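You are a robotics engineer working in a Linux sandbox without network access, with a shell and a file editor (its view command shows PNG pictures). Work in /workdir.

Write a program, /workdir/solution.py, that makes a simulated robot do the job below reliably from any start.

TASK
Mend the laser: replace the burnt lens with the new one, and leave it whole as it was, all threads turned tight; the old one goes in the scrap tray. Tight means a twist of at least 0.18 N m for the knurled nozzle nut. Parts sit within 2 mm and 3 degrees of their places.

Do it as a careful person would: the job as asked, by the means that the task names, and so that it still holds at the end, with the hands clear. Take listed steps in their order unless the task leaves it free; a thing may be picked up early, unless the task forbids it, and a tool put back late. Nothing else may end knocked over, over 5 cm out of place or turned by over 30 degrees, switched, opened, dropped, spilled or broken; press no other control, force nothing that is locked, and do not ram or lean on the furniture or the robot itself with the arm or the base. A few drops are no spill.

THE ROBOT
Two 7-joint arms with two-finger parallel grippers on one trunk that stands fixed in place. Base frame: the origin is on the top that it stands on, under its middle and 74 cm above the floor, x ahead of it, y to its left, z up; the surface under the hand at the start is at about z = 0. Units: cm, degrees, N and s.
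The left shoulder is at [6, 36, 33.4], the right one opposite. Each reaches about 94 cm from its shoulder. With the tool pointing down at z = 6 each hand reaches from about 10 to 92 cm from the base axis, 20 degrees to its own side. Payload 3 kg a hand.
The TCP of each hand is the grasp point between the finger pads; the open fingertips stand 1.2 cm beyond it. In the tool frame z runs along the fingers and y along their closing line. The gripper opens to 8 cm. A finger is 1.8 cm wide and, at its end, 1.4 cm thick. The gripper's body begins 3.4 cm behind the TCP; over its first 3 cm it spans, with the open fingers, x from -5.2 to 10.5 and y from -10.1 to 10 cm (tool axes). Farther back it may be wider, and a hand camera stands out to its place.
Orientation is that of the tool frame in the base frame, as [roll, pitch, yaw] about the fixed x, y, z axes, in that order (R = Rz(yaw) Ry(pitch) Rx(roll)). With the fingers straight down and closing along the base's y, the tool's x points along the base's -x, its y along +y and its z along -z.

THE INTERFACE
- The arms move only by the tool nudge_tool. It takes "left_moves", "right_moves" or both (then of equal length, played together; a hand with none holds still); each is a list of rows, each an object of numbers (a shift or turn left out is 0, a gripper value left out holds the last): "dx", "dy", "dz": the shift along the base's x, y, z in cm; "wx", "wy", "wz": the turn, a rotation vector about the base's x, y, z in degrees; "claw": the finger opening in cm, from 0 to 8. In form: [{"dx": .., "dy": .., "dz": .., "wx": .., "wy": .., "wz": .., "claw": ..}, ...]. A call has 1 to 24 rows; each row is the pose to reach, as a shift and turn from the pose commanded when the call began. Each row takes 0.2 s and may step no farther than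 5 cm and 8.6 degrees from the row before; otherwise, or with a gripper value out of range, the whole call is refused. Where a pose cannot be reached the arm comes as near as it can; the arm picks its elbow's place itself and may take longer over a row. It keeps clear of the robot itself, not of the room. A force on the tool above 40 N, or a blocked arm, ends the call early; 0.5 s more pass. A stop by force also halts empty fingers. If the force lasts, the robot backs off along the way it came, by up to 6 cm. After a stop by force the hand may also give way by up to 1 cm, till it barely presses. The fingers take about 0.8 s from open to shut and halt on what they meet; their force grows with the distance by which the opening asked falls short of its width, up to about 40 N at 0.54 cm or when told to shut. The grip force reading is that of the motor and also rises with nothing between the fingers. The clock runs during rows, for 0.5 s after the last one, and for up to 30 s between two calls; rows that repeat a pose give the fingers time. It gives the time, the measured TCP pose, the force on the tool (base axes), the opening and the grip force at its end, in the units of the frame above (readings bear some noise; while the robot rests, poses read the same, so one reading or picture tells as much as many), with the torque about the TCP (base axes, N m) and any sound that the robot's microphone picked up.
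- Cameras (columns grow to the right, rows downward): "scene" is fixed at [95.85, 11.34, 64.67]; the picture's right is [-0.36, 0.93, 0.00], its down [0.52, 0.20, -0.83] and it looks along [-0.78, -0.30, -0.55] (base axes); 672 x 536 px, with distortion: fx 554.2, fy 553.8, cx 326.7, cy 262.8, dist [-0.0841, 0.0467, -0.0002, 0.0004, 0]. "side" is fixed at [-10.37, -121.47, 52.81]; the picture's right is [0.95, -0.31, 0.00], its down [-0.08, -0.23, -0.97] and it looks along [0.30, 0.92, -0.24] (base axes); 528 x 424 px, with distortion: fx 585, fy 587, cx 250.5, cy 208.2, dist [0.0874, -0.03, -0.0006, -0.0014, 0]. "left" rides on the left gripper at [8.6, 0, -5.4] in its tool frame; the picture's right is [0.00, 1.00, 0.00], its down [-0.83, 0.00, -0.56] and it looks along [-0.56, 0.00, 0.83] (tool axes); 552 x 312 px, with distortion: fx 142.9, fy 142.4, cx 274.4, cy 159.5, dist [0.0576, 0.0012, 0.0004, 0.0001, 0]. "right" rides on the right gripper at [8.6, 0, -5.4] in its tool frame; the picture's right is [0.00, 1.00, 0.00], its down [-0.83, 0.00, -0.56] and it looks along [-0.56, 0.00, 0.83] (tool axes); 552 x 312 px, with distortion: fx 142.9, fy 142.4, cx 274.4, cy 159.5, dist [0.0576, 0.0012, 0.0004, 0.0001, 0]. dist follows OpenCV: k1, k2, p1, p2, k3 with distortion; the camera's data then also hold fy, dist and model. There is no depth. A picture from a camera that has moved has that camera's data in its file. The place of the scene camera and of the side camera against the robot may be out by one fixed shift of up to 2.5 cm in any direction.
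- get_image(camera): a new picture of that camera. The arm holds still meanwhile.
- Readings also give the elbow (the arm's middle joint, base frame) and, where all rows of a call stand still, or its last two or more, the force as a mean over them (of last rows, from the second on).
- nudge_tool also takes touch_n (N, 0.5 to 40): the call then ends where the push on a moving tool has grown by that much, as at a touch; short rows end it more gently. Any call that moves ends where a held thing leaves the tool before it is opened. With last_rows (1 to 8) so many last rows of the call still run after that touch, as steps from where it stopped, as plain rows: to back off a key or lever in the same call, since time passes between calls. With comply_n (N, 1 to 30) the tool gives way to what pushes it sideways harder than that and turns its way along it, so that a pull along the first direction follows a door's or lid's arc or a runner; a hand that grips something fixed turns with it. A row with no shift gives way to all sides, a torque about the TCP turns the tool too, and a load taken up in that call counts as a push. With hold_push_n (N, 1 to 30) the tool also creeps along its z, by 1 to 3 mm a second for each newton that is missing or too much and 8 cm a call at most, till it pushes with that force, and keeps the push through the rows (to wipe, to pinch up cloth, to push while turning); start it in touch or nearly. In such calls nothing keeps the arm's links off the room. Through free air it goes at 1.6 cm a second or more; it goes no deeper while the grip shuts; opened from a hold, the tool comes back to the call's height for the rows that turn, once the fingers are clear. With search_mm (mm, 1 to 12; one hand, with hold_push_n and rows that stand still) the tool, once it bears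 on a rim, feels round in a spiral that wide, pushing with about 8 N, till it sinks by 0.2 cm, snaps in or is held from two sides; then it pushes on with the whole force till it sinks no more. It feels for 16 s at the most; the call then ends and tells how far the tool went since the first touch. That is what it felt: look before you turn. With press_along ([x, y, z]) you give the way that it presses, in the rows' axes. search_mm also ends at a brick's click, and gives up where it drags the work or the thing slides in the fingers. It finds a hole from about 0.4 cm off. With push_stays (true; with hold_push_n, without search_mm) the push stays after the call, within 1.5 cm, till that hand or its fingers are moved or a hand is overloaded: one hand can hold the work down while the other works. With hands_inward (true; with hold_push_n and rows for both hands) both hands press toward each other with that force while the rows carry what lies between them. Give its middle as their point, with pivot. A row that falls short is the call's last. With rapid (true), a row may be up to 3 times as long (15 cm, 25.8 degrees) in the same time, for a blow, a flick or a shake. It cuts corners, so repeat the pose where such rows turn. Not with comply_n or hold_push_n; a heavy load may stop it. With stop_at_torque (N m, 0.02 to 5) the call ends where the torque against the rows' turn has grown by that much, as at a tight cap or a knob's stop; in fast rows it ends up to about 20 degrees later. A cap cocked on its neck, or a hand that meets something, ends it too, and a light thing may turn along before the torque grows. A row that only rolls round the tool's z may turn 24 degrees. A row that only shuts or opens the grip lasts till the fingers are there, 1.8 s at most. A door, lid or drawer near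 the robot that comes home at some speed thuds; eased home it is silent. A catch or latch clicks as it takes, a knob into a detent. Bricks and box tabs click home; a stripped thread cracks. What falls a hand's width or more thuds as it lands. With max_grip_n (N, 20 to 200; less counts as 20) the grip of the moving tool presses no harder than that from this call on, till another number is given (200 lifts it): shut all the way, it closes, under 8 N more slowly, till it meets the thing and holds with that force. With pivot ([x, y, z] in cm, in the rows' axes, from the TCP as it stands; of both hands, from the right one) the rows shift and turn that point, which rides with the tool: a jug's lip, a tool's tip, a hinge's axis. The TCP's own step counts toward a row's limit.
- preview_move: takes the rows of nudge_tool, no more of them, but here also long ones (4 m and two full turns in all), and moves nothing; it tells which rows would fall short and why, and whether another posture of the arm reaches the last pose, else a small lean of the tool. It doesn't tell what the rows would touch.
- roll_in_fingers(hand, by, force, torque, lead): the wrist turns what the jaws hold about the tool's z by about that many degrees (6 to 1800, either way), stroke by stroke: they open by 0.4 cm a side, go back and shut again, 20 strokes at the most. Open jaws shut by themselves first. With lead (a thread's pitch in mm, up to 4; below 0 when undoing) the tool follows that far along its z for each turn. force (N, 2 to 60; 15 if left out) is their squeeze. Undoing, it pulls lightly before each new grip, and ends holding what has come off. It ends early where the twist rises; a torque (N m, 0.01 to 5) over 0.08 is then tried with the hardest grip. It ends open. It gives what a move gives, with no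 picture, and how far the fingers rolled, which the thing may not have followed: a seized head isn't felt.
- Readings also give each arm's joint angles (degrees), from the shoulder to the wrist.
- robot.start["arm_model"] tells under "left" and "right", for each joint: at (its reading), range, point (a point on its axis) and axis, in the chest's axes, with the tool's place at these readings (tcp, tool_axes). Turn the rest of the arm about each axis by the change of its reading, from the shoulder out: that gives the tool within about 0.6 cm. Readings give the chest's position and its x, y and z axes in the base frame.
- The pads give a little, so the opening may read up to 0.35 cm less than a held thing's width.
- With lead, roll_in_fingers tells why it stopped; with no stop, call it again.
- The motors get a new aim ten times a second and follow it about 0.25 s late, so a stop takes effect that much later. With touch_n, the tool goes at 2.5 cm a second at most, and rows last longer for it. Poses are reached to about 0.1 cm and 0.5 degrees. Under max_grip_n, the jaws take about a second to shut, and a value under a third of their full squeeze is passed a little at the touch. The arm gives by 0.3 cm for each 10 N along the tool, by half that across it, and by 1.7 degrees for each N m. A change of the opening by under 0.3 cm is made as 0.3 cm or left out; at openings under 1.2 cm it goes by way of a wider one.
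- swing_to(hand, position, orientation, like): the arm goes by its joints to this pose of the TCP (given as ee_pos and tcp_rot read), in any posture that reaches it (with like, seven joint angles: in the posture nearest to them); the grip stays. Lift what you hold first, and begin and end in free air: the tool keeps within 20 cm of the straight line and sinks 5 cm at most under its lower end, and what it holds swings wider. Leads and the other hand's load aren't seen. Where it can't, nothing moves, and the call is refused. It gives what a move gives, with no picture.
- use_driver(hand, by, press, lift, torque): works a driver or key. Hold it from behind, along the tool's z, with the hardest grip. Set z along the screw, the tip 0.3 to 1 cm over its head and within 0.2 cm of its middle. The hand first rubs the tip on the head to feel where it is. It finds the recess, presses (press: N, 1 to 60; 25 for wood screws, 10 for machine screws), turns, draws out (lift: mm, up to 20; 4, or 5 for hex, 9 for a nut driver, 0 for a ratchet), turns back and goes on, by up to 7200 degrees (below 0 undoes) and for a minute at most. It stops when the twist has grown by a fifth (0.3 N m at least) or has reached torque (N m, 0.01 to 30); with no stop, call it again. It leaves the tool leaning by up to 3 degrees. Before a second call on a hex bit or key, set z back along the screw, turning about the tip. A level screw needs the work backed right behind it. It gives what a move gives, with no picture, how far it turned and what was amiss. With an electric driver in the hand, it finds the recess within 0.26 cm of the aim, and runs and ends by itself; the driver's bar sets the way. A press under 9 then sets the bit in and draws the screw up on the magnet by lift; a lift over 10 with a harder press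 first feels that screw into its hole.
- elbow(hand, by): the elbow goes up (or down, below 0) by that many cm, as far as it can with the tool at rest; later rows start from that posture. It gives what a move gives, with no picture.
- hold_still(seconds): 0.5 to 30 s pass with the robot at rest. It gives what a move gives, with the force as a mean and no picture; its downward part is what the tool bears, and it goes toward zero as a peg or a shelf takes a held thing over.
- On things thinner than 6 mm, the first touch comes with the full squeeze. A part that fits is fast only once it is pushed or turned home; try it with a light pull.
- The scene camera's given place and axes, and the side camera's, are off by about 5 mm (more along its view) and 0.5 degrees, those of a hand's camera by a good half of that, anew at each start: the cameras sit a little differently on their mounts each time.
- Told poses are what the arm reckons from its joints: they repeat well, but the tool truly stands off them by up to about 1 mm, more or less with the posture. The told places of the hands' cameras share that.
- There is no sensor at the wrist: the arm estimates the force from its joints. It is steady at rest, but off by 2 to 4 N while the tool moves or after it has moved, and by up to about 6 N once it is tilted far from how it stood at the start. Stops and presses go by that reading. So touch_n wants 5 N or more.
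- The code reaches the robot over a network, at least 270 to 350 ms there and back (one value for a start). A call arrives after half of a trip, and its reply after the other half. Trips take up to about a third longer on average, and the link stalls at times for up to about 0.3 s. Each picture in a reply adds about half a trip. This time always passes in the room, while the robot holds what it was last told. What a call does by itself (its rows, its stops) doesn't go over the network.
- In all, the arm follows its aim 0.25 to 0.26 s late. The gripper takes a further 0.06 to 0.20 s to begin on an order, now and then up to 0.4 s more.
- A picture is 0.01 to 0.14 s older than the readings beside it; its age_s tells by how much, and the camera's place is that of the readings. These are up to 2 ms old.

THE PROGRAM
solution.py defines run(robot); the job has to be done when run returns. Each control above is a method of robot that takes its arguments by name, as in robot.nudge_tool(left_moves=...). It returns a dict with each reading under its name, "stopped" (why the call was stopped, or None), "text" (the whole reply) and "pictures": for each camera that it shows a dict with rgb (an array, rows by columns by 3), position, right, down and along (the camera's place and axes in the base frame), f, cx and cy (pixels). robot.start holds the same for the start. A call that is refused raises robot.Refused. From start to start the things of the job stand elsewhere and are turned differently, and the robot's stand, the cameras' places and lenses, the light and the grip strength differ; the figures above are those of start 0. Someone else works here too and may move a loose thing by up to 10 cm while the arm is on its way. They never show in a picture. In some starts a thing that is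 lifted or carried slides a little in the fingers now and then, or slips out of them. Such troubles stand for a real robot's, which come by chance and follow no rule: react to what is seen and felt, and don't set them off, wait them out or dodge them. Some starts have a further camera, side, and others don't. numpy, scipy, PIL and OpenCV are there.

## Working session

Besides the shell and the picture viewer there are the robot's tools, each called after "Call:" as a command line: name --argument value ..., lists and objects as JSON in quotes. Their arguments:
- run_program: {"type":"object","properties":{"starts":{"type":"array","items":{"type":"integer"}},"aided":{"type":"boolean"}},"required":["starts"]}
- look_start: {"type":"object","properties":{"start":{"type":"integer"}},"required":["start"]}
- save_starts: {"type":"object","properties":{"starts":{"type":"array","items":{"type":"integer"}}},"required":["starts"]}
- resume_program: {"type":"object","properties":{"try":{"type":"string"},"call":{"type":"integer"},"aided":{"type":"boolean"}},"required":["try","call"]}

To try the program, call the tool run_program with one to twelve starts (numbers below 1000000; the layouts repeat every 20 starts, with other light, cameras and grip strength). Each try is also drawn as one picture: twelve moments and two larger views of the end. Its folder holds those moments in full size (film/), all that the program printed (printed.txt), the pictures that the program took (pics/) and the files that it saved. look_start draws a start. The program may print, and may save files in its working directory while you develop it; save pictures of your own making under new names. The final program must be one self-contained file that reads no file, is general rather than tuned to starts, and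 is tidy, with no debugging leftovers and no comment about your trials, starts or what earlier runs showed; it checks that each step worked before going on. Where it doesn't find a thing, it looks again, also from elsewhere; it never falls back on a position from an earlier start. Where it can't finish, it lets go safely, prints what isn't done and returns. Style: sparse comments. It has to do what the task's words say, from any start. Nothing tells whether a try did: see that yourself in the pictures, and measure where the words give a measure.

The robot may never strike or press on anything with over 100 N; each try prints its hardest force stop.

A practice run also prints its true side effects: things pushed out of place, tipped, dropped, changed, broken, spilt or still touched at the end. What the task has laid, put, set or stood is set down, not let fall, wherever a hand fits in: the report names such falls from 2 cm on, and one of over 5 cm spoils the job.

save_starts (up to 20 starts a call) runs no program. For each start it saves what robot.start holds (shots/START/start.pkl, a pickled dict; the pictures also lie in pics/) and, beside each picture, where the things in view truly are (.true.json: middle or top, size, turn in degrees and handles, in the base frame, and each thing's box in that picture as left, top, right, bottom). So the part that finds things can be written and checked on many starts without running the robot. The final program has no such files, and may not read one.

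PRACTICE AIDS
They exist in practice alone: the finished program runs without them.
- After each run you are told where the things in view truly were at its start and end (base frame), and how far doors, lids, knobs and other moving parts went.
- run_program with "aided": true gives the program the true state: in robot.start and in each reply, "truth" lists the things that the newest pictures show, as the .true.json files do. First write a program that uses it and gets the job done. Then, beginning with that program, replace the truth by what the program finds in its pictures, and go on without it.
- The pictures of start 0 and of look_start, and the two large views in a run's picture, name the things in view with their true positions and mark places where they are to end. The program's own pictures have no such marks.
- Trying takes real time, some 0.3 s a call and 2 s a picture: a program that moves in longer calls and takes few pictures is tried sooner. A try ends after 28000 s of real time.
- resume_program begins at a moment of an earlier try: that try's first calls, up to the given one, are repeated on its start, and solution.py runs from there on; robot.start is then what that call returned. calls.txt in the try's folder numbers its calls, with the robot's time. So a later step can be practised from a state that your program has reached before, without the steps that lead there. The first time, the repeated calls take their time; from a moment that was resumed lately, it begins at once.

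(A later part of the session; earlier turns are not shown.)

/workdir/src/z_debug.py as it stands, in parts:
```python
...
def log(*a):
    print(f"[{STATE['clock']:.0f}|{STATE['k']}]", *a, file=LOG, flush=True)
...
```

```bash
cd /workdir && cat > /tmp/c.sh <<'E'
#!/bin/bash
# run, first call, last call, width
awk -v a=$2 -v b=$3 '{s=$1; sub(/.*\|/,"",s); sub(/\].*/,"",s); if (s+0>=a && s+0<=b) print}' /workdir/runs/$1/log.txt | grep -v 'preview.*False\|straighten\|ghten<tr\|\] look \|settle<\|<genexpr>\|roll<swivel\|travel<overviews\|preview' | sed -e 's/ Tz [-0-9.]*//' -e 's/ g [0-9.]* / /' -e 's/(the readings are from.*//' -e 's/stopped in row/row/' -e 's/the force on the tool//' -e 's/ el \[[^]]*\]//' -e 's/^\[[0-9]*|/[/' -e 's/  */ /g' -e 's/ q1,3,7 [-0-9]* [-0-9]* [-0-9]*//' -e 's/ changed by as much as was asked/ touch/' -e 's/ (left hand)//' -e 's/ (right hand)//' | cut -c1-${4:-200}
E
chmod +x /tmp/c.sh; grep '!!' runs/026_start108/log.txt | cut -c1-100; /tmp/c.sh 026_start108 60 215
```

```text
[158|68] !! INJECT nozzle nut
[161|69] !! Trying again: the nozzle nut slipped.
[1016|558] !! Stopped: the nozzle nut could not be handled. Not done: take off the nozzle nut; take 
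[60] r regrip<unscrew<take_out [31.07 -1.43 11.83] yaw -44.1 tilt 0.1 F [-2.2, 1.2, 0.0] w 2.51 
[61] r stroke<unscrew<take_out [31.03 -1.46 11.95] yaw -118.5 tilt 0.1 F [-2.6, -0.5, -0.9] w 2.51 
[62] r regrip<unscrew<take_out [31.06 -1.45 11.8 ] yaw -43.0 tilt 0.1 F [-0.9, 0.3, -0.9] w 2.48 
[63] r stroke<unscrew<take_out [31.03 -1.44 11.87] yaw -117.7 tilt 0.1 F [-3.3, 1.3, -1.7] w 2.48 
[64] r regrip<unscrew<take_out [31.09 -1.46 11.89] yaw -42.0 tilt 0.1 F [-1.5, 0.0, 0.0] w 2.51 
[65] r stroke<unscrew<take_out [31.06 -1.47 11.98] yaw -116.6 tilt 0.3 F [-3.7, -3.0, -0.8] w 2.51 
[66] r pulls_free<unscrew<take_out [31.07 -1.4 13.03] yaw -116.9 tilt 0.2 F [0.2, -0.3, -0.5] w 2.51 
[67] r move<take_out<take [31.05 -1.4 14.71] yaw -116.9 tilt 0.2 F [-0.1, 0.6, -2.3] w 2.51 
[68] -> plan_spot nozzle nut True cpu 0.3
[68] !! INJECT nozzle nut
[69] r move<travel<park [32.4 -4.78 14.05] yaw -154.4 tilt 0.3 F [0.0, 1.2, -0.2] w 3.53 
[69] !! Trying again: the nozzle nut slipped.
[69] == recover nozzle nut
[70] r open<recover<persist [32.38 -4.77 14.05] yaw -154.1 tilt 0.2 F [-0.1, 1.1, -0.4] w 3.53 
[71] r recover<persist<run [32.42 -4.77 18.03] yaw -154.1 tilt 0.2 F [-0.3, 1.1, -0.6] w 3.53 
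[71] == hunt nozzle nut
[80] r move<travel<close_views [35.25 -9.27 19.52] yaw 72.2 tilt 0.1 F [-0.7, 0.8, 0.7] w 3.53 
[81] r move<travel<close_views [ 33.79 -16.5 8.16] yaw -39.9 tilt 0.2 F [-0.2, 1.3, -1.4] w 3.53 
[88] lying [ 33.5 -16.75 1.1 ] -> [ 33.59 -16.79 0.81] tilt 180 support 0.82
[88] -> examine nozzle nut True [ 33.59 -16.79 1.62] [([31.0, 9.5, 10.6], -90.0, 0), ([33.5, -16.9, 0.8], 29.0, 180)]
[88] == take nozzle nut
[89] -> plan_pick nozzle nut True cpu 0.6
[90] r open<spread<pick_up [ 33.99 -16.45 8.23] yaw -159.2 tilt 0.4 F [-0.4, 1.5, -0.1] w 4.12 
[91] r move<travel<pick_up [ 33.75 -16.68 6.42] yaw 145.4 tilt 10.9 F [-0.9, 0.5, -0.4] w 4.12 
[92] r move<travel<pick_up [ 33.61 -16.9 4.44] yaw 90.0 tilt 22.3 F [1.8, 0.1, 0.0] w 4.12 
[93] r move<descend_onto<pick_up [ 33.62 -17. 1.98] yaw 90.1 tilt 22.1 F [0.7, 0.1, -0.3] w 4.12 
[94] r move<descend_onto<pick_up [ 33.62 -17. 1.66] yaw 90.0 tilt 21.7 F [-0.3, 0.0, 0.3] w 4.12 
[96] r close<grip<pick_up [ 33.59 -16.93 1.58] yaw 89.9 tilt 22.0 F [1.1, 0.1, 0.2] w 2.51 
[97] r move<pick_up<take [ 33.59 -16.93 4.6 ] yaw 89.9 tilt 22.0 F [-1.6, 0.9, -1.5] w 2.51 
[97] -> plan_spot nozzle nut False cpu 0.2
[98] -> plan_spot nozzle nut True cpu 0.4
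[99] r move<travel<park [ 33.94 -14.1 4.56] yaw 89.9 tilt 22.0 F [0.9, -1.1, -2.0] w 2.51 
[100] r move<set_down<park [ 34.04 -14.13 3.07] yaw 90.0 tilt 22.0 F [0.4, 1.0, 0.0] w 2.51 
[101] r lower<set_down<park [ 34.04 -14.2 1.59] yaw 90.0 tilt 22.1 F [1.3, 1.3, 0.4] w 2.51 row 12: touch 
[102] r open<set_down<park [ 34.04 -14.2 1.6 ] yaw 90.0 tilt 22.1 F [1.4, 0.9, 0.6] w 4.09 
[103] r move<set_down<park [ 34.05 -14.23 6.02] yaw 90.0 tilt 22.1 F [1.7, 0.5, -1.2] w 4.12 
[105] r move<travel<close_views [ 34.03 -14.17 9.03] yaw 90.0 tilt 22.1 F [0.2, 0.4, -1.6] w 4.12 
[106] r move<travel<close_views [ 34.06 -14.11 9.11] yaw 26.6 tilt 10.9 F [0.2, 0.3, -0.2] w 4.12 
[108] r move<travel<close_views [ 33.97 -14.06 9.02] yaw -37.0 tilt 0.1 F [0.1, 1.6, -1.2] w 4.12 
[110] r move<travel<close_views [ 34.01 -14.06 7.48] yaw -36.9 tilt 0.1 F [0.9, 2.0, 0.0] w 4.12 
[119] lying [ 34. -14. 1.1] -> [ 34. -14.06 0.81] tilt 180 support 0.79
[119] -> examine nozzle nut True [ 34. -14.06 1.62] 
[119] == take nozzle nut
[120] -> plan_pick nozzle nut True cpu 0.5
[121] r move<travel<pick_up [ 34.17 -14. 7.08] yaw 146.9 tilt 11.3 F [0.1, 0.2, 0.4] w 4.12 
[122] r move<travel<pick_up [ 34.05 -14.24 6.44] yaw 89.8 tilt 21.6 F [-0.5, 1.7, -1.5] w 4.12 
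[124] r move<travel<pick_up [ 34.04 -14.26 4.4 ] yaw 89.8 tilt 22.1 F [2.0, 0.9, 0.3] w 4.12 
[125] r move<descend_onto<pick_up [ 33.99 -14.24 2.11] yaw 89.8 tilt 22.1 F [-0.6, 0.0, -0.1] w 4.12 
[126] r move<descend_onto<pick_up [ 33.97 -14.19 1.58] yaw 90.3 tilt 21.6 F [0.6, 0.0, 0.2] w 4.12 
[128] r close<grip<pick_up [ 33.97 -14.23 1.58] yaw 89.8 tilt 22.0 F [-0.2, 0.6, 0.2] w 2.51 
[129] r move<pick_up<take [ 34. -14.26 4.56] yaw 89.8 tilt 22.0 F [1.2, 0.2, -0.7] w 2.51 
[129] -> plan_spot nozzle nut False cpu 0.2
[130] -> plan_spot nozzle nut True cpu 0.4
[131] r move<travel<park [ 33.98 -14.17 4.66] yaw 89.8 tilt 22.0 F [1.4, 0.8, -1.1] w 2.51 
[132] r move<set_down<park [ 34.04 -14.14 3.04] yaw 89.8 tilt 22.2 F [1.3, 1.0, -0.6] w 2.51 
[133] r lower<set_down<park [ 33.97 -14.15 1.58] yaw 89.8 tilt 22.0 F [0.3, -0.3, 0.3] w 2.51 row 12: touch 
[134] r open<set_down<park [ 33.97 -14.15 1.58] yaw 89.8 tilt 22.0 F [0.5, 0.4, -1.2] w 4.09 
[135] r move<set_down<park [ 34.02 -14.17 6.06] yaw 89.8 tilt 22.0 F [1.3, 0.7, -0.4] w 4.12 
[137] r move<travel<close_views [ 34. -14.18 9.1 ] yaw 89.8 tilt 22.0 F [1.0, 2.1, -1.5] w 4.12 
[138] r move<travel<close_views [ 33.98 -14.01 9.04] yaw 26.7 tilt 11.4 F [1.0, 0.7, -1.8] w 4.12 
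[140] r move<travel<close_views [ 34.01 -13.98 9.05] yaw -36.9 tilt 0.1 F [0.0, -0.2, -0.4] w 4.12 
[142] r move<travel<close_views [ 33.99 -13.97 7.53] yaw -36.8 tilt 0.1 F [-0.4, 1.0, -0.5] w 4.12 
[151] lying [ 34. -14. 1.1] -> [ 33.95 -14. 0.81] tilt 180 support 0.82
[151] -> examine nozzle nut True [ 33.95 -14. 1.62] [([31.0, 9.5, 10.6], -90.0, 0), ([33.9, -14.0, 0.8], 29.0, 180)]
[151] == take nozzle nut
[152] -> plan_pick nozzle nut True cpu 0.5
[153] r move<travel<pick_up [ 34.16 -13.93 7.12] yaw 147.0 tilt 11.2 F [0.4, 0.1, 0.0] w 4.12 
[154] r move<travel<pick_up [ 33.87 -14.25 6.39] yaw 90.0 tilt 22.0 F [0.4, 0.8, -0.6] w 4.12 
[155] r move<travel<pick_up [ 33.98 -14.21 4.47] yaw 90.0 tilt 22.0 F [-0.3, 0.6, 0.1] w 4.12 
[156] r move<descend_onto<pick_up [ 33.95 -14.16 2.08] yaw 90.1 tilt 22.0 F [2.0, 0.8, 1.1] w 4.12 
[157] r move<descend_onto<pick_up [ 33.95 -14.17 1.6 ] yaw 90.1 tilt 22.0 F [0.2, 0.0, 0.3] w 4.12 
[159] r close<grip<pick_up [ 33.95 -14.18 1.58] yaw 89.6 tilt 22.0 F [0.6, 0.8, 0.0] w 2.51 
[160] r move<pick_up<take [ 33.9 -14.16 4.58] yaw 89.5 tilt 22.0 F [0.5, 2.2, -2.8] w 2.51 
[160] -> plan_spot nozzle nut False cpu 0.2
[161] -> plan_spot nozzle nut True cpu 0.4
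[162] r move<travel<park [ 34. -14.15 4.56] yaw 89.6 tilt 22.0 F [0.1, 2.0, -3.0] w 2.51 
[163] r move<set_down<park [ 34.02 -14.2 3.05] yaw 89.6 tilt 22.0 F [1.2, 1.3, 0.2] w 2.51 
[164] r lower<set_down<park [ 34.02 -14.17 1.57] yaw 89.6 tilt 22.0 F [0.7, 1.0, -1.5] w 2.51 row 12: touch 
[165] r open<set_down<park [ 34.02 -14.17 1.57] yaw 89.6 tilt 22.0 F [0.7, 0.9, -1.1] w 4.12 
[166] r move<set_down<park [ 34. -14.22 6.03] yaw 89.6 tilt 22.0 F [0.4, 0.4, -3.0] w 4.12 
[168] r move<travel<close_views [ 34.02 -14.22 9.04] yaw 89.6 tilt 22.0 F [0.9, 0.2, -2.2] w 4.12 
[169] r move<travel<close_views [ 33.99 -14.06 9.03] yaw 26.5 tilt 11.0 F [-0.1, 2.1, -0.9] w 4.12 
[171] r move<travel<close_views [ 34.04 -13.94 9.06] yaw -36.9 tilt 0.1 F [0.2, 0.7, -0.3] w 4.12 
[173] r move<travel<close_views [ 33.98 -14.02 7.46] yaw -36.9 tilt 0.1 F [-0.4, 1.4, 1.0] w 4.12 
[182] lying [ 34. -14. 1.1] -> [ 33.97 -14. 0.81] tilt 180 support 0.81
[182] -> examine nozzle nut True [ 33.97 -14. 1.62] [([31.0, 9.5, 10.6], -90.0, 0), ([33.9, -14.1, 0.8], 29.0, 180)]
[182] == take nozzle nut
[183] -> plan_pick nozzle nut True cpu 0.5
[184] r move<travel<pick_up [ 34.16 -13.98 7.02] yaw 147.0 tilt 11.2 F [-0.6, 0.1, -0.8] w 4.12 
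[185] r move<travel<pick_up [ 33.9 -14.16 6.45] yaw 89.7 tilt 21.9 F [0.6, 0.7, -0.1] w 4.12 
[187] r move<travel<pick_up [ 33.96 -14.17 4.52] yaw 89.7 tilt 21.9 F [-1.0, 0.9, 0.2] w 4.12 
[188] r move<descend_onto<pick_up [ 33.98 -14.2 2.05] yaw 90.3 tilt 22.2 F [0.4, 1.2, -0.5] w 4.12 
[189] r move<descend_onto<pick_up [ 33.94 -14.16 1.59] yaw 90.0 tilt 21.9 F [0.1, 0.9, 0.8] w 4.12 
[191] r close<grip<pick_up [ 33.94 -14.17 1.61] yaw 90.0 tilt 21.9 F [0.0, 0.4, 0.9] w 2.51 
[192] r move<pick_up<take [ 33.96 -14.16 4.59] yaw 90.0 tilt 21.9 F [-0.4, 0.0, -2.0] w 2.51 
[192] -> plan_spot nozzle nut False cpu 0.2
[193] -> plan_spot nozzle nut True cpu 0.4
[194] r move<travel<park [ 33.96 -14.16 4.57] yaw 90.0 tilt 21.7 F [-1.1, 0.1, -2.7] w 2.51 
[195] r move<set_down<park [ 34.05 -14.19 3.15] yaw 90.0 tilt 22.3 F [1.0, 1.2, -1.0] w 2.51 
[196] r lower<set_down<park [ 34.04 -14.13 1.61] yaw 90.1 tilt 21.8 F [0.8, -0.6, 1.2] w 2.51 row 13: touch 
[197] r open<set_down<park [ 34.04 -14.12 1.6 ] yaw 90.1 tilt 21.8 F [0.8, -0.5, 0.8] w 4.12 
[198] r move<set_down<park [ 34.01 -14.21 6.1 ] yaw 90.1 tilt 21.8 F [-0.5, 0.8, -1.1] w 4.12 
[201] r move<travel<close_views [ 32.77 -15.45 6.84] yaw 26.0 tilt 11.0 F [0.5, 1.3, -0.3] w 4.12 
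[202] r move<travel<close_views [ 31.57 -16.67 7.48] yaw -37.7 tilt 0.1 F [-0.5, 1.4, -0.3] w 4.12 
[212] lying [ 33.75 -14. 1.1 ] -> [ 34.07 -13.92 0.81] tilt 180 support 0.73
[212] -> examine nozzle nut True [ 34.07 -13.92 1.62] [([31.0, 9.5, 10.6], -90.0, 0), ([34.0, -14.1, 0.8], 29.0, 180)]
[212] == take nozzle nut
[213] -> plan_pick nozzle nut True cpu 0.5
[214] r move<travel<pick_up [ 33.97 -14.08 4.48] yaw 80.3 tilt 22.1 F [0.6, 0.8, -0.6] w 4.12 
```

```bash
cd /workdir && grep '!!' runs/026_start104/log.txt | cut -c1-60; /tmp/c.sh 026_start104 168 400 170 | awk 'NR<=200' | grep -v 'descend_onto\|open<\|close<' | head -130
```

```text
[310|129] !! INJECT pressure ring
[312|130] !! Trying again: the pressure ring slipped.
[363|157] !! INJECT burnt lens
[365|158] !! Trying again: the burnt lens slipped.
[729|358] !! Stopped: there is no clear way to the burnt len
[168] l move<travel<close_views [35.44 0.94 20.11] yaw -80.0 tilt 0.1 F [-1.2, 0.1, -0.4] w 6.07 
[169] l move<travel<close_views [35.04 1.72 9.48] yaw 25.2 tilt 0.2 F [-1.5, 0.2, 1.0] w 6.07 
[176] lying [35.06 1.83 0.95] -> [35.3 1.79 0.95] tilt 0 support 0.81
[176] -> examine burnt lens True [35.3 1.79 0. ] [([35.5, 1.7, 1.0], -20.0, 0)]
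[177] l move<travel<withdraw [34.63 1.8 12.35] yaw 144.9 tilt 0.4 F [-0.7, 0.9, -0.2] w 6.07 
[178] l move<travel<withdraw [50.24 11.39 30.14] yaw -111.8 tilt 0.2 F [-1.2, -1.1, -1.1] w 6.07 
[179] l move<travel<withdraw [61.98 27.99 48.04] yaw -8.0 tilt 0.1 F [-2.1, 0.4, -0.4] w 6.07 
[192] search [21. 19.2 0. ] yaw -0 score 1.02
[192] == take burnt lens
[193] -> plan_pick burnt lens True cpu 0.4
[195] r move<travel<pick_up [29.2 10.65 17.83] yaw 110.3 tilt 0.3 F [-0.8, -1.7, 1.1] w 6.7 
[196] r move<travel<pick_up [35.23 1.81 4.69] yaw 10.1 tilt 0.4 F [0.1, -0.8, -0.6] w 6.7 
[198] -> follow burnt lens False [35.3 1.79 0. ] [([35.5, 1.7, 1.0], -20.0, 0)]
[198] == hunt burnt lens
[206] r move<travel<close_views [35.12 1.84 20.24] yaw 82.7 tilt 0.2 F [-0.7, 0.4, -0.5] w 6.7 
[207] r move<travel<close_views [35.07 1.8 9.49] yaw -22.5 tilt 0.2 F [-0.1, -0.2, 0.6] w 6.7 
[213] lying [35.38 1.94 0.95] -> [35.25 1.8 0.95] tilt 0 support 0.44
[213] lying [35.75 -1.5 0.95] -> [36.41 -1.84 2.12] tilt 30 support 0.16
[213] -> examine burnt lens False [35.3 1.79 0. ] [([35.5, 1.7, 1.0], -20.0, 0)]
[215] r move<travel<close_views [34.93 1.83 10.51] yaw -142.1 tilt 0.1 F [-0.6, -0.8, -0.2] w 6.7 
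[216] r move<travel<close_views [37.69 9.25 11.42] yaw 100.1 tilt 0.1 F [0.0, -0.6, -0.8] w 6.7 
[217] r move<travel<close_views [40.06 17.09 12.45] yaw -17.9 tilt 0.0 F [1.0, -1.2, -0.2] w 6.7 
[225] lying [52.83 20.33 0.95] -> [53.13 20.74 2.6 ] tilt 90 support 0.27
[225] lying [49.67 17.17 0.95] -> [49.43 16.89 2.12] tilt 30 support 0.31
[225] -> examine burnt lens False [35.3 1.79 0. ] [([35.5, 1.7, 1.0], -20.0, 0)]
[227] r move<travel<close_views [41.23 20.37 13.16] yaw 103.2 tilt 0.2 F [0.4, -0.7, -0.3] w 6.7 
[228] r move<travel<close_views [42.59 23.69 13.94] yaw -16.5 tilt 0.1 F [0.1, -0.8, 0.0] w 6.7 
[235] lying [52.75 18.5 0.95] -> [52.84 18.87 2.6 ] tilt 90 support 0.23
[235] lying [49.5 16.5 0.95] -> [49.55 16.2 2.6 ] tilt 90 support 0.29
[235] -> examine burnt lens False [35.3 1.79 0. ] [([35.5, 1.7, 1.0], -20.0, 0)]
[237] r move<travel<close_views [42.36 23.61 30.82] yaw -135.9 tilt 0.3 F [-0.3, -0.3, 0.1] w 6.7 
[238] r move<travel<close_views [55.67 7.87 30.75] yaw 126.6 tilt 0.3 F [0.3, 0.7, -0.1] w 6.7 
[239] r move<travel<close_views [ 63.04 -10.28 30.76] yaw 29.5 tilt 0.1 F [-0.7, 0.1, 0.6] w 6.7 
[241] r move<travel<close_views [ 64.46 -28.74 30.69] yaw -67.8 tilt 0.2 F [0.7, -1.3, -0.3] w 6.7 
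[242] r move<travel<close_views [ 64.46 -28.71 29. ] yaw -68.1 tilt 0.4 F [-0.6, -0.9, 0.4] w 6.7 
[247] -> examine burnt lens False [35.3 1.79 0. ] [([35.5, 1.7, 1.0], -20.0, 0)]
[256] r move<travel<close_views [47.13 6.22 31.27] yaw 75.5 tilt 0.1 F [0.4, -0.5, 0.1] w 6.7 
[257] r move<travel<close_views [61.78 6.6 23.01] yaw -37.8 tilt 1.2 F [-2.1, -0.9, 10.4] w 6.67 
[258] r move<travel<close_views [61.65 6.58 22.66] yaw -37.5 tilt 0.9 F [-2.8, 3.2, 14.5] w 6.72 
[260] r move<travel<close_views [61.73 6.42 21.55] yaw -37.8 tilt 0.1 F [0.3, 0.1, 1.1] w 6.7 
[266] lying [62.57 6.5 0.95] -> [62.2 6.73 2.6 ] tilt 90 support 0.26
[266] lying [61.6 15.3 0.95] -> [61.01 14.96 2.6 ] tilt 90 support 0.36
[266] -> examine burnt lens False [35.3 1.79 0. ] [([35.5, 1.7, 1.0], -20.0, 0)]
[268] r move<travel<close_views [62.81 -2.66 20.44] yaw 115.8 tilt 0.1 F [-0.3, -0.9, -0.6] w 6.7 
[269] r move<travel<close_views [ 62.69 -11.37 19.46] yaw 28.4 tilt 0.0 F [0.5, -0.9, 1.2] w 6.7 
[270] r move<travel<close_views [ 61.46 -19.57 18.44] yaw -58.4 tilt 0.1 F [-0.4, -0.6, 1.1] w 6.7 
[277] -> examine burnt lens False [35.3 1.79 0. ] [([35.5, 1.7, 1.0], -20.0, 0)]
[286] r move<travel<close_views [28.91 -1.08 22.76] yaw 86.5 tilt 0.1 F [0.5, -0.1, 0.5] w 6.7 
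[287] r move<travel<close_views [23.51 -2.27 13.59] yaw -12.6 tilt 0.1 F [0.3, -0.3, 0.1] w 6.7 
[292] lying [20.71 -2.47 3.3 ] -> [20.44 -2.08 2.6 ] tilt 90 support 0.44
[292] lying [23.26 -1.46 6.5 ] -> [23.08 -1.56 6.55] tilt 96 support 0.32
[292] -> examine burnt lens False [35.3 1.79 0. ] [([35.5, 1.7, 1.0], -20.0, 0)]
[294] r move<travel<close_views [23.53 -2.32 14.77] yaw -132.7 tilt 0.1 F [0.5, -1.0, -0.3] w 6.7 
[295] r move<travel<close_views [22.25 -4.38 14.73] yaw 107.8 tilt 0.1 F [-0.3, -1.2, 0.9] w 6.7 
[296] r move<travel<close_views [20.97 -6.58 14.73] yaw -12.0 tilt 0.4 F [0.2, -0.9, 1.4] w 6.7 
[298] r move<travel<close_views [20.95 -6.57 9.71] yaw -12.0 tilt 0.1 F [0.1, -0.1, 0.5] w 6.7 
[303] lying [23.32 -2.26 6.75] -> [23.25 -2.24 6.79] tilt 2 support 0.30
[303] lying [21.6 -2.52 3.17] -> [21.71 -3.01 2.6 ] tilt 90 support 0.00
[303] -> examine burnt lens False [35.3 1.79 0. ] [([35.5, 1.7, 1.0], -20.0, 0)]
[305] r move<travel<close_views [33.9 -0.23 11.1 ] yaw 137.0 tilt 0.2 F [-0.3, -0.3, -0.2] w 6.7 
[306] r move<travel<close_views [49.61 1.81 12.55] yaw 45.9 tilt 0.1 F [0.2, -0.4, 0.0] w 6.7 
[308] r move<travel<close_views [66.67 -1.11 13.93] yaw -45.1 tilt 0.3 F [0.3, -0.5, 0.4] w 6.7 
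[315] lying [71.33 0.42 0.95] -> [71.25 0.76 2.6 ] tilt 90 support 0.27
[315] -> examine burnt lens False [35.3 1.79 0. ] [([35.5, 1.7, 1.0], -20.0, 0)]
[324] r move<travel<close_views [47.84 14.21 19.98] yaw 80.3 tilt 0.4 F [0.3, -0.9, -0.4] w 6.7 
[325] r move<travel<close_views [61.45 6.79 7.88] yaw -37.5 tilt 0.1 F [0.2, -0.8, 0.0] w 6.7 
[332] lying [71.5 9.75 0.95] -> [71.42 9.78 2.6 ] tilt 90 support 0.20
[332] -> examine burnt lens False [35.3 1.79 0. ] [([35.5, 1.7, 1.0], -20.0, 0)]
[340] lying [-2.75 3. 0.95] -> [-3.29 2.39 2.6 ] tilt 90 support 0.60
[340] -> examine burnt lens True [-3.61 3.29 2.6 ] [([35.5, 1.7, 1.0], -20.0, 0)]
[346] -> plan_pick burnt lens False cpu 0.8
[347] r move<travel<withdraw [61.2 6.8 14.75] yaw -157.2 tilt 0.2 F [0.0, -1.0, 0.4] w 6.7 
[348] r move<travel<withdraw [ 69.47 -25.05 20.5 ] yaw 133.5 tilt 0.1 F [0.3, -1.5, 0.4] w 6.7 
[349] r move<travel<withdraw [ 61.83 -54.4 26.36] yaw 64.2 tilt 0.4 F [-0.2, 0.1, 0.3] w 6.7 
[350] r move<travel<withdraw [ 42.86 -74.47 32.2 ] yaw -4.9 tilt 0.3 F [0.6, 0.4, -0.3] w 6.7 
[352] r move<travel<withdraw [ 18.94 -81.99 37.97] yaw -74.1 tilt 0.1 F [0.8, -0.9, 0.5] w 6.7 
[358] -> plan_pick burnt lens False cpu 1.0
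[358] !! Stopped: there is no clear way to the burnt lens. Not done: put the burnt lens in the scrap tray; fit the new lens; fit the pressure ring; fit the gas nozzle; fi
[360] l let_go<run<<module> [61.99 27.92 52.04] yaw -8.1 tilt 0.1 F [0.1, -0.6, -0.6] w 6.77 
[361] l move<travel<withdraw [61.97 28.02 47.98] yaw -8.1 tilt 0.1 F [-0.5, 0.1, 0.1] w 6.77 
```

View /workdir/runs/026_start104/film.png

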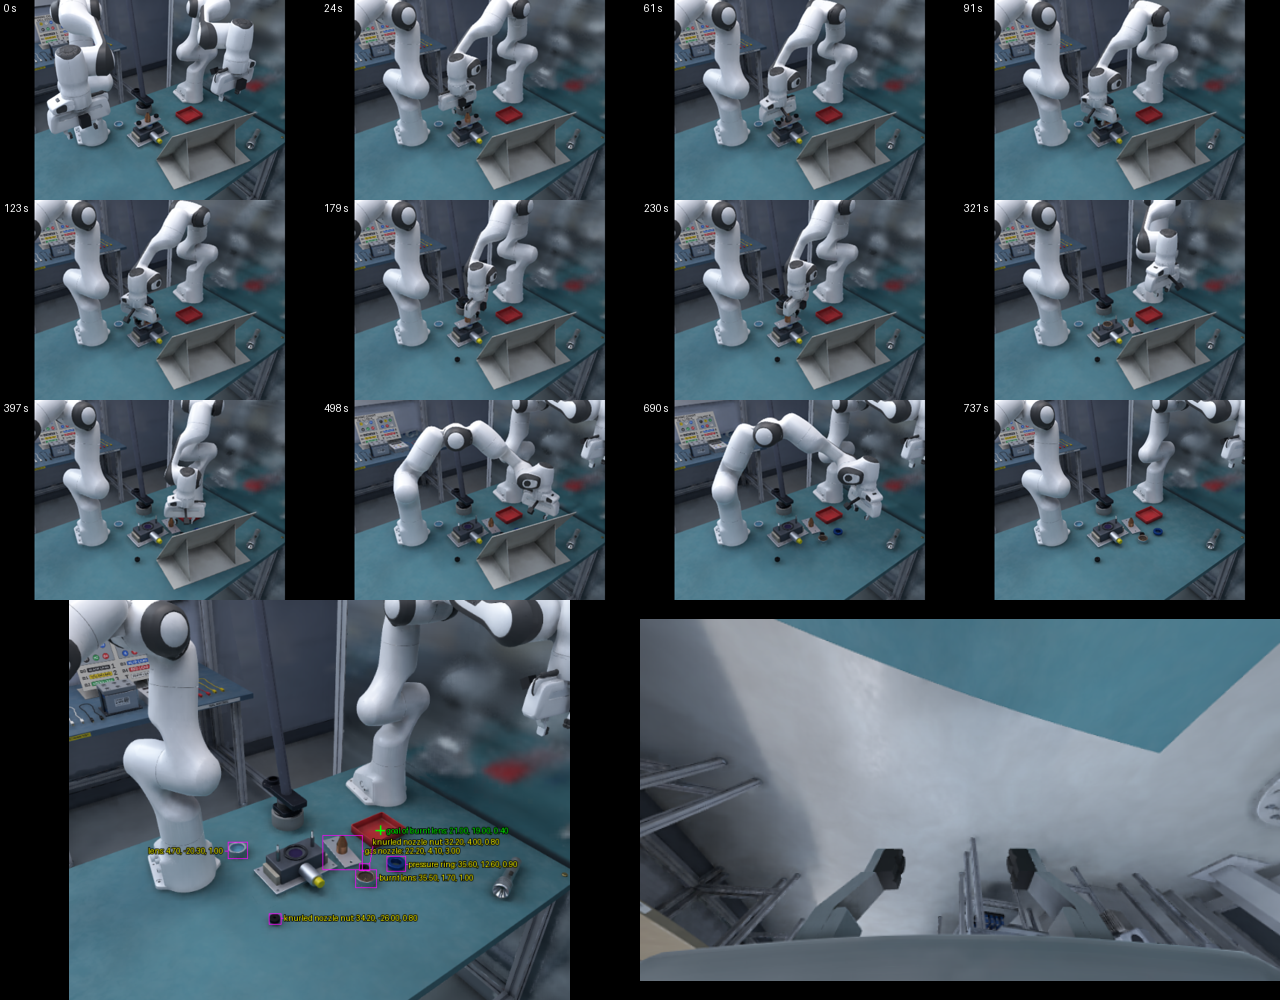

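```bash
cd /workdir; wc -l src/*.py; cat build.sh; cat x8.py; cat src/a_head.py src/b_shapes.py
```

```text
   90 src/a_head.py
  142 src/b_shapes.py
  240 src/c_vision.py
   65 src/d_room.py
  249 src/e_arm.py
  767 src/f_job.py
   73 src/z_debug.py
 1626 total
#!/bin/bash
cd /workdir
if [ "$1" = final ]; then cat src/[a-f]_*.py > solution.py; else cat src/[a-f]_*.py src/z_debug.py $1 > solution.py; fi
python3 -c "import ast;ast.parse(open('solution.py').read())" && python3 -c "import solution" && rm -f log.txt calls.pkl


_nudge = Arm.nudge
DROP = {'rng': None, 'n': 0, 'last': {}}
def nudge(self, rows, **options):
    if DROP['rng'] is None: DROP['rng'] = np.random.default_rng(int(abs(self.tool[0, 3] * 1e4 + self.tool[1, 3] * 1e6)) + 1)
    rng = DROP['rng']; w = where()
    if self.part and self.holding() and 'travel' in w and len(rows) > 3 and DROP['n'] < 5 and DROP['last'].get(id(self.part), 0) < 2:
        if rng.random() < (0.13 if self.part.kind is not NUT else 0.2):
            k = int(rng.integers(0, len(rows) - 2)); DROP['n'] += 1; DROP['last'][id(self.part)] = DROP['last'].get(id(self.part), 0) + 1
            rows = rows[:k] + [{**r, 'claw': self.opening + 1.0} for r in rows[k:k + 3]]
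            log('!! INJECT', self.part.name); _print('(dropped by the harness)')
    _nudge(self, rows, **options)
Arm.nudge = nudge
"""Replace the burnt lens of the laser head: take it apart, swap the lens, rebuild it, tighten it.

Lengths are in cm, angles in degrees; poses are 4x4 matrices in the base frame.
"""
from collections import namedtuple
from contextlib import suppress
from itertools import chain, islice

import cv2
import numpy as np
from scipy import ndimage
from scipy.spatial.transform import Rotation

inv, norm = np.linalg.inv, np.linalg.norm

# The laser head, measured from the middle of its foot.
LENS_Z, RING_Z, PLATE_Z, NUT_Z = 6.0, 7.3, 9.0, 9.8
STUD_YS, STUD_TOP = (-5.5, 5.5), 11.2
PITCH, THREAD_DEPTH = 0.1, 0.63
TRAY_FLOOR = 0.4

ABOVE_NOZZLE = 11.85  # the lowest TCP at a nut that keeps the palm off the nozzle's tip
NUT_OPENING = 3.25  # any wider, and a finger brushes the nozzle as the wrist rolls
MIN_LEAN = -22  # any farther, and the hand's camera meets the table
TIGHT = 0.2  # N m

ALL_EDGES = "top bottom sides"


# ---------------------------------------------------------------- poses

def pose(xyz=(0, 0, 0), turn=(0, 0, 0)):
    T = np.eye(4)
    T[:3, :3] = Rotation.from_rotvec(turn, degrees=True).as_matrix()
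    T[:3, 3] = xyz
    return T


def upright(xyz, yaw=0.0):
    return pose(xyz, (0, 0, yaw))


def tool_pose(xyz, yaw, lean=0.0):
    """Fingers down. At yaw 0 they close along y, with the camera on the -x side."""
    return upright(xyz, yaw) @ pose(turn=(0, 180 + lean, 0))


def raised(T, dz):
    return pose((0, 0, dz)) @ T


def apply(T, points):
    return np.asarray(points, float) @ T[:3, :3].T + T[:3, 3]


def turn_between(A, B):
    return Rotation.from_matrix(B[:3, :3] @ A[:3, :3].T).as_rotvec(degrees=True)


def yaw_of(T):
    return np.degrees(np.arctan2(-T[0, 1], T[1, 1]))


def tilt_of(T):
    return np.degrees(np.arccos(np.clip(T[2, 2], -1, 1)))


def righting_lean(held):
    """The tool's lean at which a thing with this pose in the tool frame stands upright."""
    return np.degrees(np.arctan2(held[0, 2], -held[2, 2]))


def alike(A, B):
    return norm((A - B)[:3, 3]) < 3 and norm(turn_between(A, B)) < 11 + 14 * (abs(A[2, 2] - B[2, 2]) < 0.01)


def wrap(angle):
    return (angle + 180) % 360 - 180


def grid(xs, ys, zs):
    axes = np.meshgrid(xs, ys, zs, indexing="ij")
    return np.stack(axes, -1).reshape(-1, 3).astype(float)


def circle(r, z, n=16, y=0.0):
    a = np.arange(n) * 2 * np.pi / n
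    return np.c_[r * np.cos(a), y + r * np.sin(a), np.full(n, z)]


# ---------------------------------------------------------------- shapes

class Solid:
    def contains(self, P, grow=0.0):
        return self.overshoot(P).max(-1) < grow

    def distance(self, P):
        q = self.overshoot(P)
        return norm(np.maximum(q, 0), axis=-1) + np.minimum(q.max(-1), 0)


class Box(Solid):
    def __init__(self, lo, hi, edges="top"):
        self.lo, self.hi, self.edges = np.minimum(lo, hi), np.maximum(lo, hi), edges

    def overshoot(self, P):
        return np.maximum(self.lo - P, P - self.hi)

    def skin(self, spacing):
        P = grid(*(np.linspace(a, b, int((b - a) / spacing) + 2) for a, b in zip(self.lo, self.hi)))
        return P[~self.contains(P, -0.01)]

    def outline(self, eye, edges):
        """Points and tangents along the rims."""
        for z in [self.hi[2]] * ("top" in edges) + [self.lo[2]] * ("bottom" in edges):
            for k in (0, 1):
                along = np.arange(self.lo[k] + 0.4, self.hi[k] - 0.3, 0.3)
                for side in (self.lo, self.hi):
                    P = np.tile([side[0], side[1], z], (len(along), 1)).astype(float)
                    P[:, k] = along
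                    yield P, np.tile(np.eye(3)[k], (len(along), 1))


class Round(Solid):
    """An upright cylinder or cone, with an optional bore."""

    def __init__(self, z0, z1, r0, r1=None, y=0.0, bore=0.0, edges=ALL_EDGES):
        self.z0, self.z1, self.r0, self.r1 = z0, z1, r0, r0 if r1 is None else r1
        self.y, self.bore, self.edges = y, bore, edges
        self.lo, self.hi = np.array([-r0, y - r0, z0]), np.array([r0, y + r0, z1])

    def radius(self, z):
        return np.interp(z, (self.z0, self.z1), (self.r0, self.r1))

    def overshoot(self, P):
        z = P[..., 2]
        return np.stack([np.hypot(P[..., 0], P[..., 1] - self.y) - self.radius(z),
                         np.maximum(self.z0 - z, z - self.z1)], -1)

    def skin(self, spacing):
        return np.vstack([circle(self.radius(z), z, int(6.3 * self.r0 / spacing) + 6, self.y)
                          for z in np.linspace(self.z0, self.z1, int((self.z1 - self.z0) / spacing) + 2)])

    def outline(self, eye, edges):
        rims = [(self.r1, self.z1), (self.bore, self.z1)] * ("top" in edges)
        rims += [(self.r0, self.z0), (self.bore, self.z0)] * ("bottom" in edges)
        for r, z in rims:
            if r:
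                P = circle(r, z, int(14 + 24 * r), self.y)
                yield P, np.c_[self.y - P[:, 1], P[:, 0], np.zeros(len(P))] / r
        slope = (self.r1 - self.r0) / (self.z1 - self.z0)
        cos = (self.r0 + slope * (eye[2] - self.z0)) / np.hypot(eye[0], eye[1] - self.y)
        if "sides" in edges and abs(cos) < 0.9:
            h = np.arange(0.2, self.z1 - self.z0 - 0.1, 0.2)[:, None]
            for a in np.arctan2(eye[1] - self.y, eye[0]) + np.arccos(cos) * np.array([1, -1]):
                out = np.array([np.cos(a), np.sin(a), 0])
                up = slope * out + (0, 0, 1)
                yield self.r0 * out + (0, self.y, self.z0) + h * up, np.tile(up, (len(h), 1))


def skin(solids, spacing=1.2):
    return np.vstack([solid.skin(spacing) for solid in solids])


def distance_to(things, points):
    """The signed distance of points from things given as (kind, pose)."""
    return np.min([solid.distance(apply(inv(T), points)) for kind, T in things for solid in kind.solids], 0)


class Kind:
    """A kind of thing: its solids and its look as (colour, points).

    A loose part is gripped by its waist, with the TCP at grip_z when it stands. Its look is given
    about the waist, and tilts are the ways in which it may come to lie.
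    """

    def __init__(self, solids, look, width=0.0, waist=0.0, grip_z=0.0, tilts=(0,)):
        self.solids, self.look, self.width = solids, look, width
        self.waist, self.grip_z, self.tilts = waist, grip_z, tilts
        self.height = max(s.hi[2] for s in solids)
        self.round = all(isinstance(s, Round) for s in solids)


def patch(colour, inner, outer):
    return [(colour, circle(inner, 0.3, 8)), ("not " + colour, circle(outer, 0, 12))]


NUT = Kind([Round(0, 0.65, 0.75, edges=""), Round(0.65, 1.62, 1.28, edges="bottom sides"),
            Round(1.4, 1.62, 1.24, bore=0.35, edges="top")],
           patch("black", 0.7, 2.2), 2.6, 1.1, 1.6, (0, 44, 90, 180))
RING = Kind([Round(0, 0.6, 2.05, bore=1.5, edges=""), Round(0.6, 1.7, 2.6, bore=1.5)],
            patch("blue", 2.05, 3.8), 5.2, 1.15, 2.0, (0, 45, 90, 180))
CELL = [Round(0, 1.9, 2.6, bore=2.1, edges="top sides")]
LENS = Kind(CELL, patch("glass", 1.2, 3.2) + [("steel", circle(2.35, 0.8, 12))], 5.2, 0.95, 1.97, (0, 30, 90))
BURNT = Kind(CELL, patch("soot", 1.2, 3.6), 5.2, 0.95, 1.97, (0, 30, 90))
PLATE = Kind([Box((-2.7, -6.9, 0), (2.7, 6.9, 0.8)), Round(0.8, 3.1, 1.57, edges="sides"),
              Round(3.1, 6.03, 1.57, 0.63, edges="top sides")],
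             patch("copper", 0.8, 4.0), 3.2, 2.6, 2.9, (0, 112))
TRAY = Kind([Box((5.1 * s, -6.5, 0), (5.5 * s, 6.5, 2.8)) for s in (-1, 1)]
            + [Box((-5.5, 6.1 * s, 0), (5.5, 6.5 * s, 2.8)) for s in (-1, 1)]
            + [Box((-5.5, -6.5, 0), (5.5, 6.5, TRAY_FLOOR), "")],
            [("red", grid((-4.6, -2, 2, 4.6), (-5.6, -2, 2, 5.6), 2.6)),
             ("table", np.r_[grid((-6.8, 6.8), (-5, 0, 5), 2), grid((-4, 0, 4), (-7.8, 7.8), 2)])])
BODY = Kind([Box((-6, -10, 0), (6, 10, 0.8)), Box((-4, -7, 0), (4, 7, 6), ""),
             Box((-3.2, -8.2, 0), (3.2, 8.2, 4), ""), Box((4, -1.9, 0), (11.7, 1.9, 5.2), ""),
             Round(6, 6.6, 3.25, edges="")]
            + [Round(6, STUD_TOP, 0.5, y=y, edges="") for y in STUD_YS], [])
HEAD = Kind(BODY.solids + [Round(6, 9, 2.6, edges="")],
            [("copper", circle(0.7, 12.5, 8)),
             ("dim", np.vstack([circle(0.8, 11.4, 8, y) for y in STUD_YS])),
             ("steel", grid((-2.1, 2.1), (-3.6, -2.6, 2.6, 3.6), 9.8)),
             ("steel", grid((-5.3, 5.3), (-9.3, 9.3), 0.8)),
             ("yellow", grid((10.4, 11), (-0.4, 0.4), 3.6))])
PLATE_PLACE = pose((0, 0, PLATE_Z))
NUT_PLACES = [pose((0, y, NUT_Z)) for y in STUD_YS]
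WHOLE_HEAD = [(HEAD, np.eye(4)), (PLATE, PLATE_PLACE)] + [(NUT, p) for p in NUT_PLACES]


def fingers(opening):
    y = opening / 2
    return [box for s in (-1, 1) for box in (
        Box((-0.95, s * (y - 0.05), -1.0), (0.95, s * (y + 1.45), 1.2)),
        Box((-1.05, s * (y + 0.3), -2.0), (1.05, s * (y + 2.2), -0.4)),
        Box((-1.1, s * (y + 0.3), -3.4), (1.1, s * (y + 2.7), -1.6)))]


PALM = [Box((-3.2, -10.2, -12), (3.2, 10.2, -3.4)), Box((-5.3, -2.2, -9), (0, 2.2, -4.5))]
HAND_CAMERA = [Box((6.8, -1.8, -9), (11, 1.8, -4.5)), Box((3, -1, -12), (9, 1, -7))]
HAND_SKIN = np.r_[skin(PALM + HAND_CAMERA), skin([Round(-30, -12, 6.5)], 3)]
WRIST_SWEEP = np.vstack([circle(r, z, 40) for r, z in ((16.5, -20.7), (14.2, -15.3), (10, -13.2))])
```

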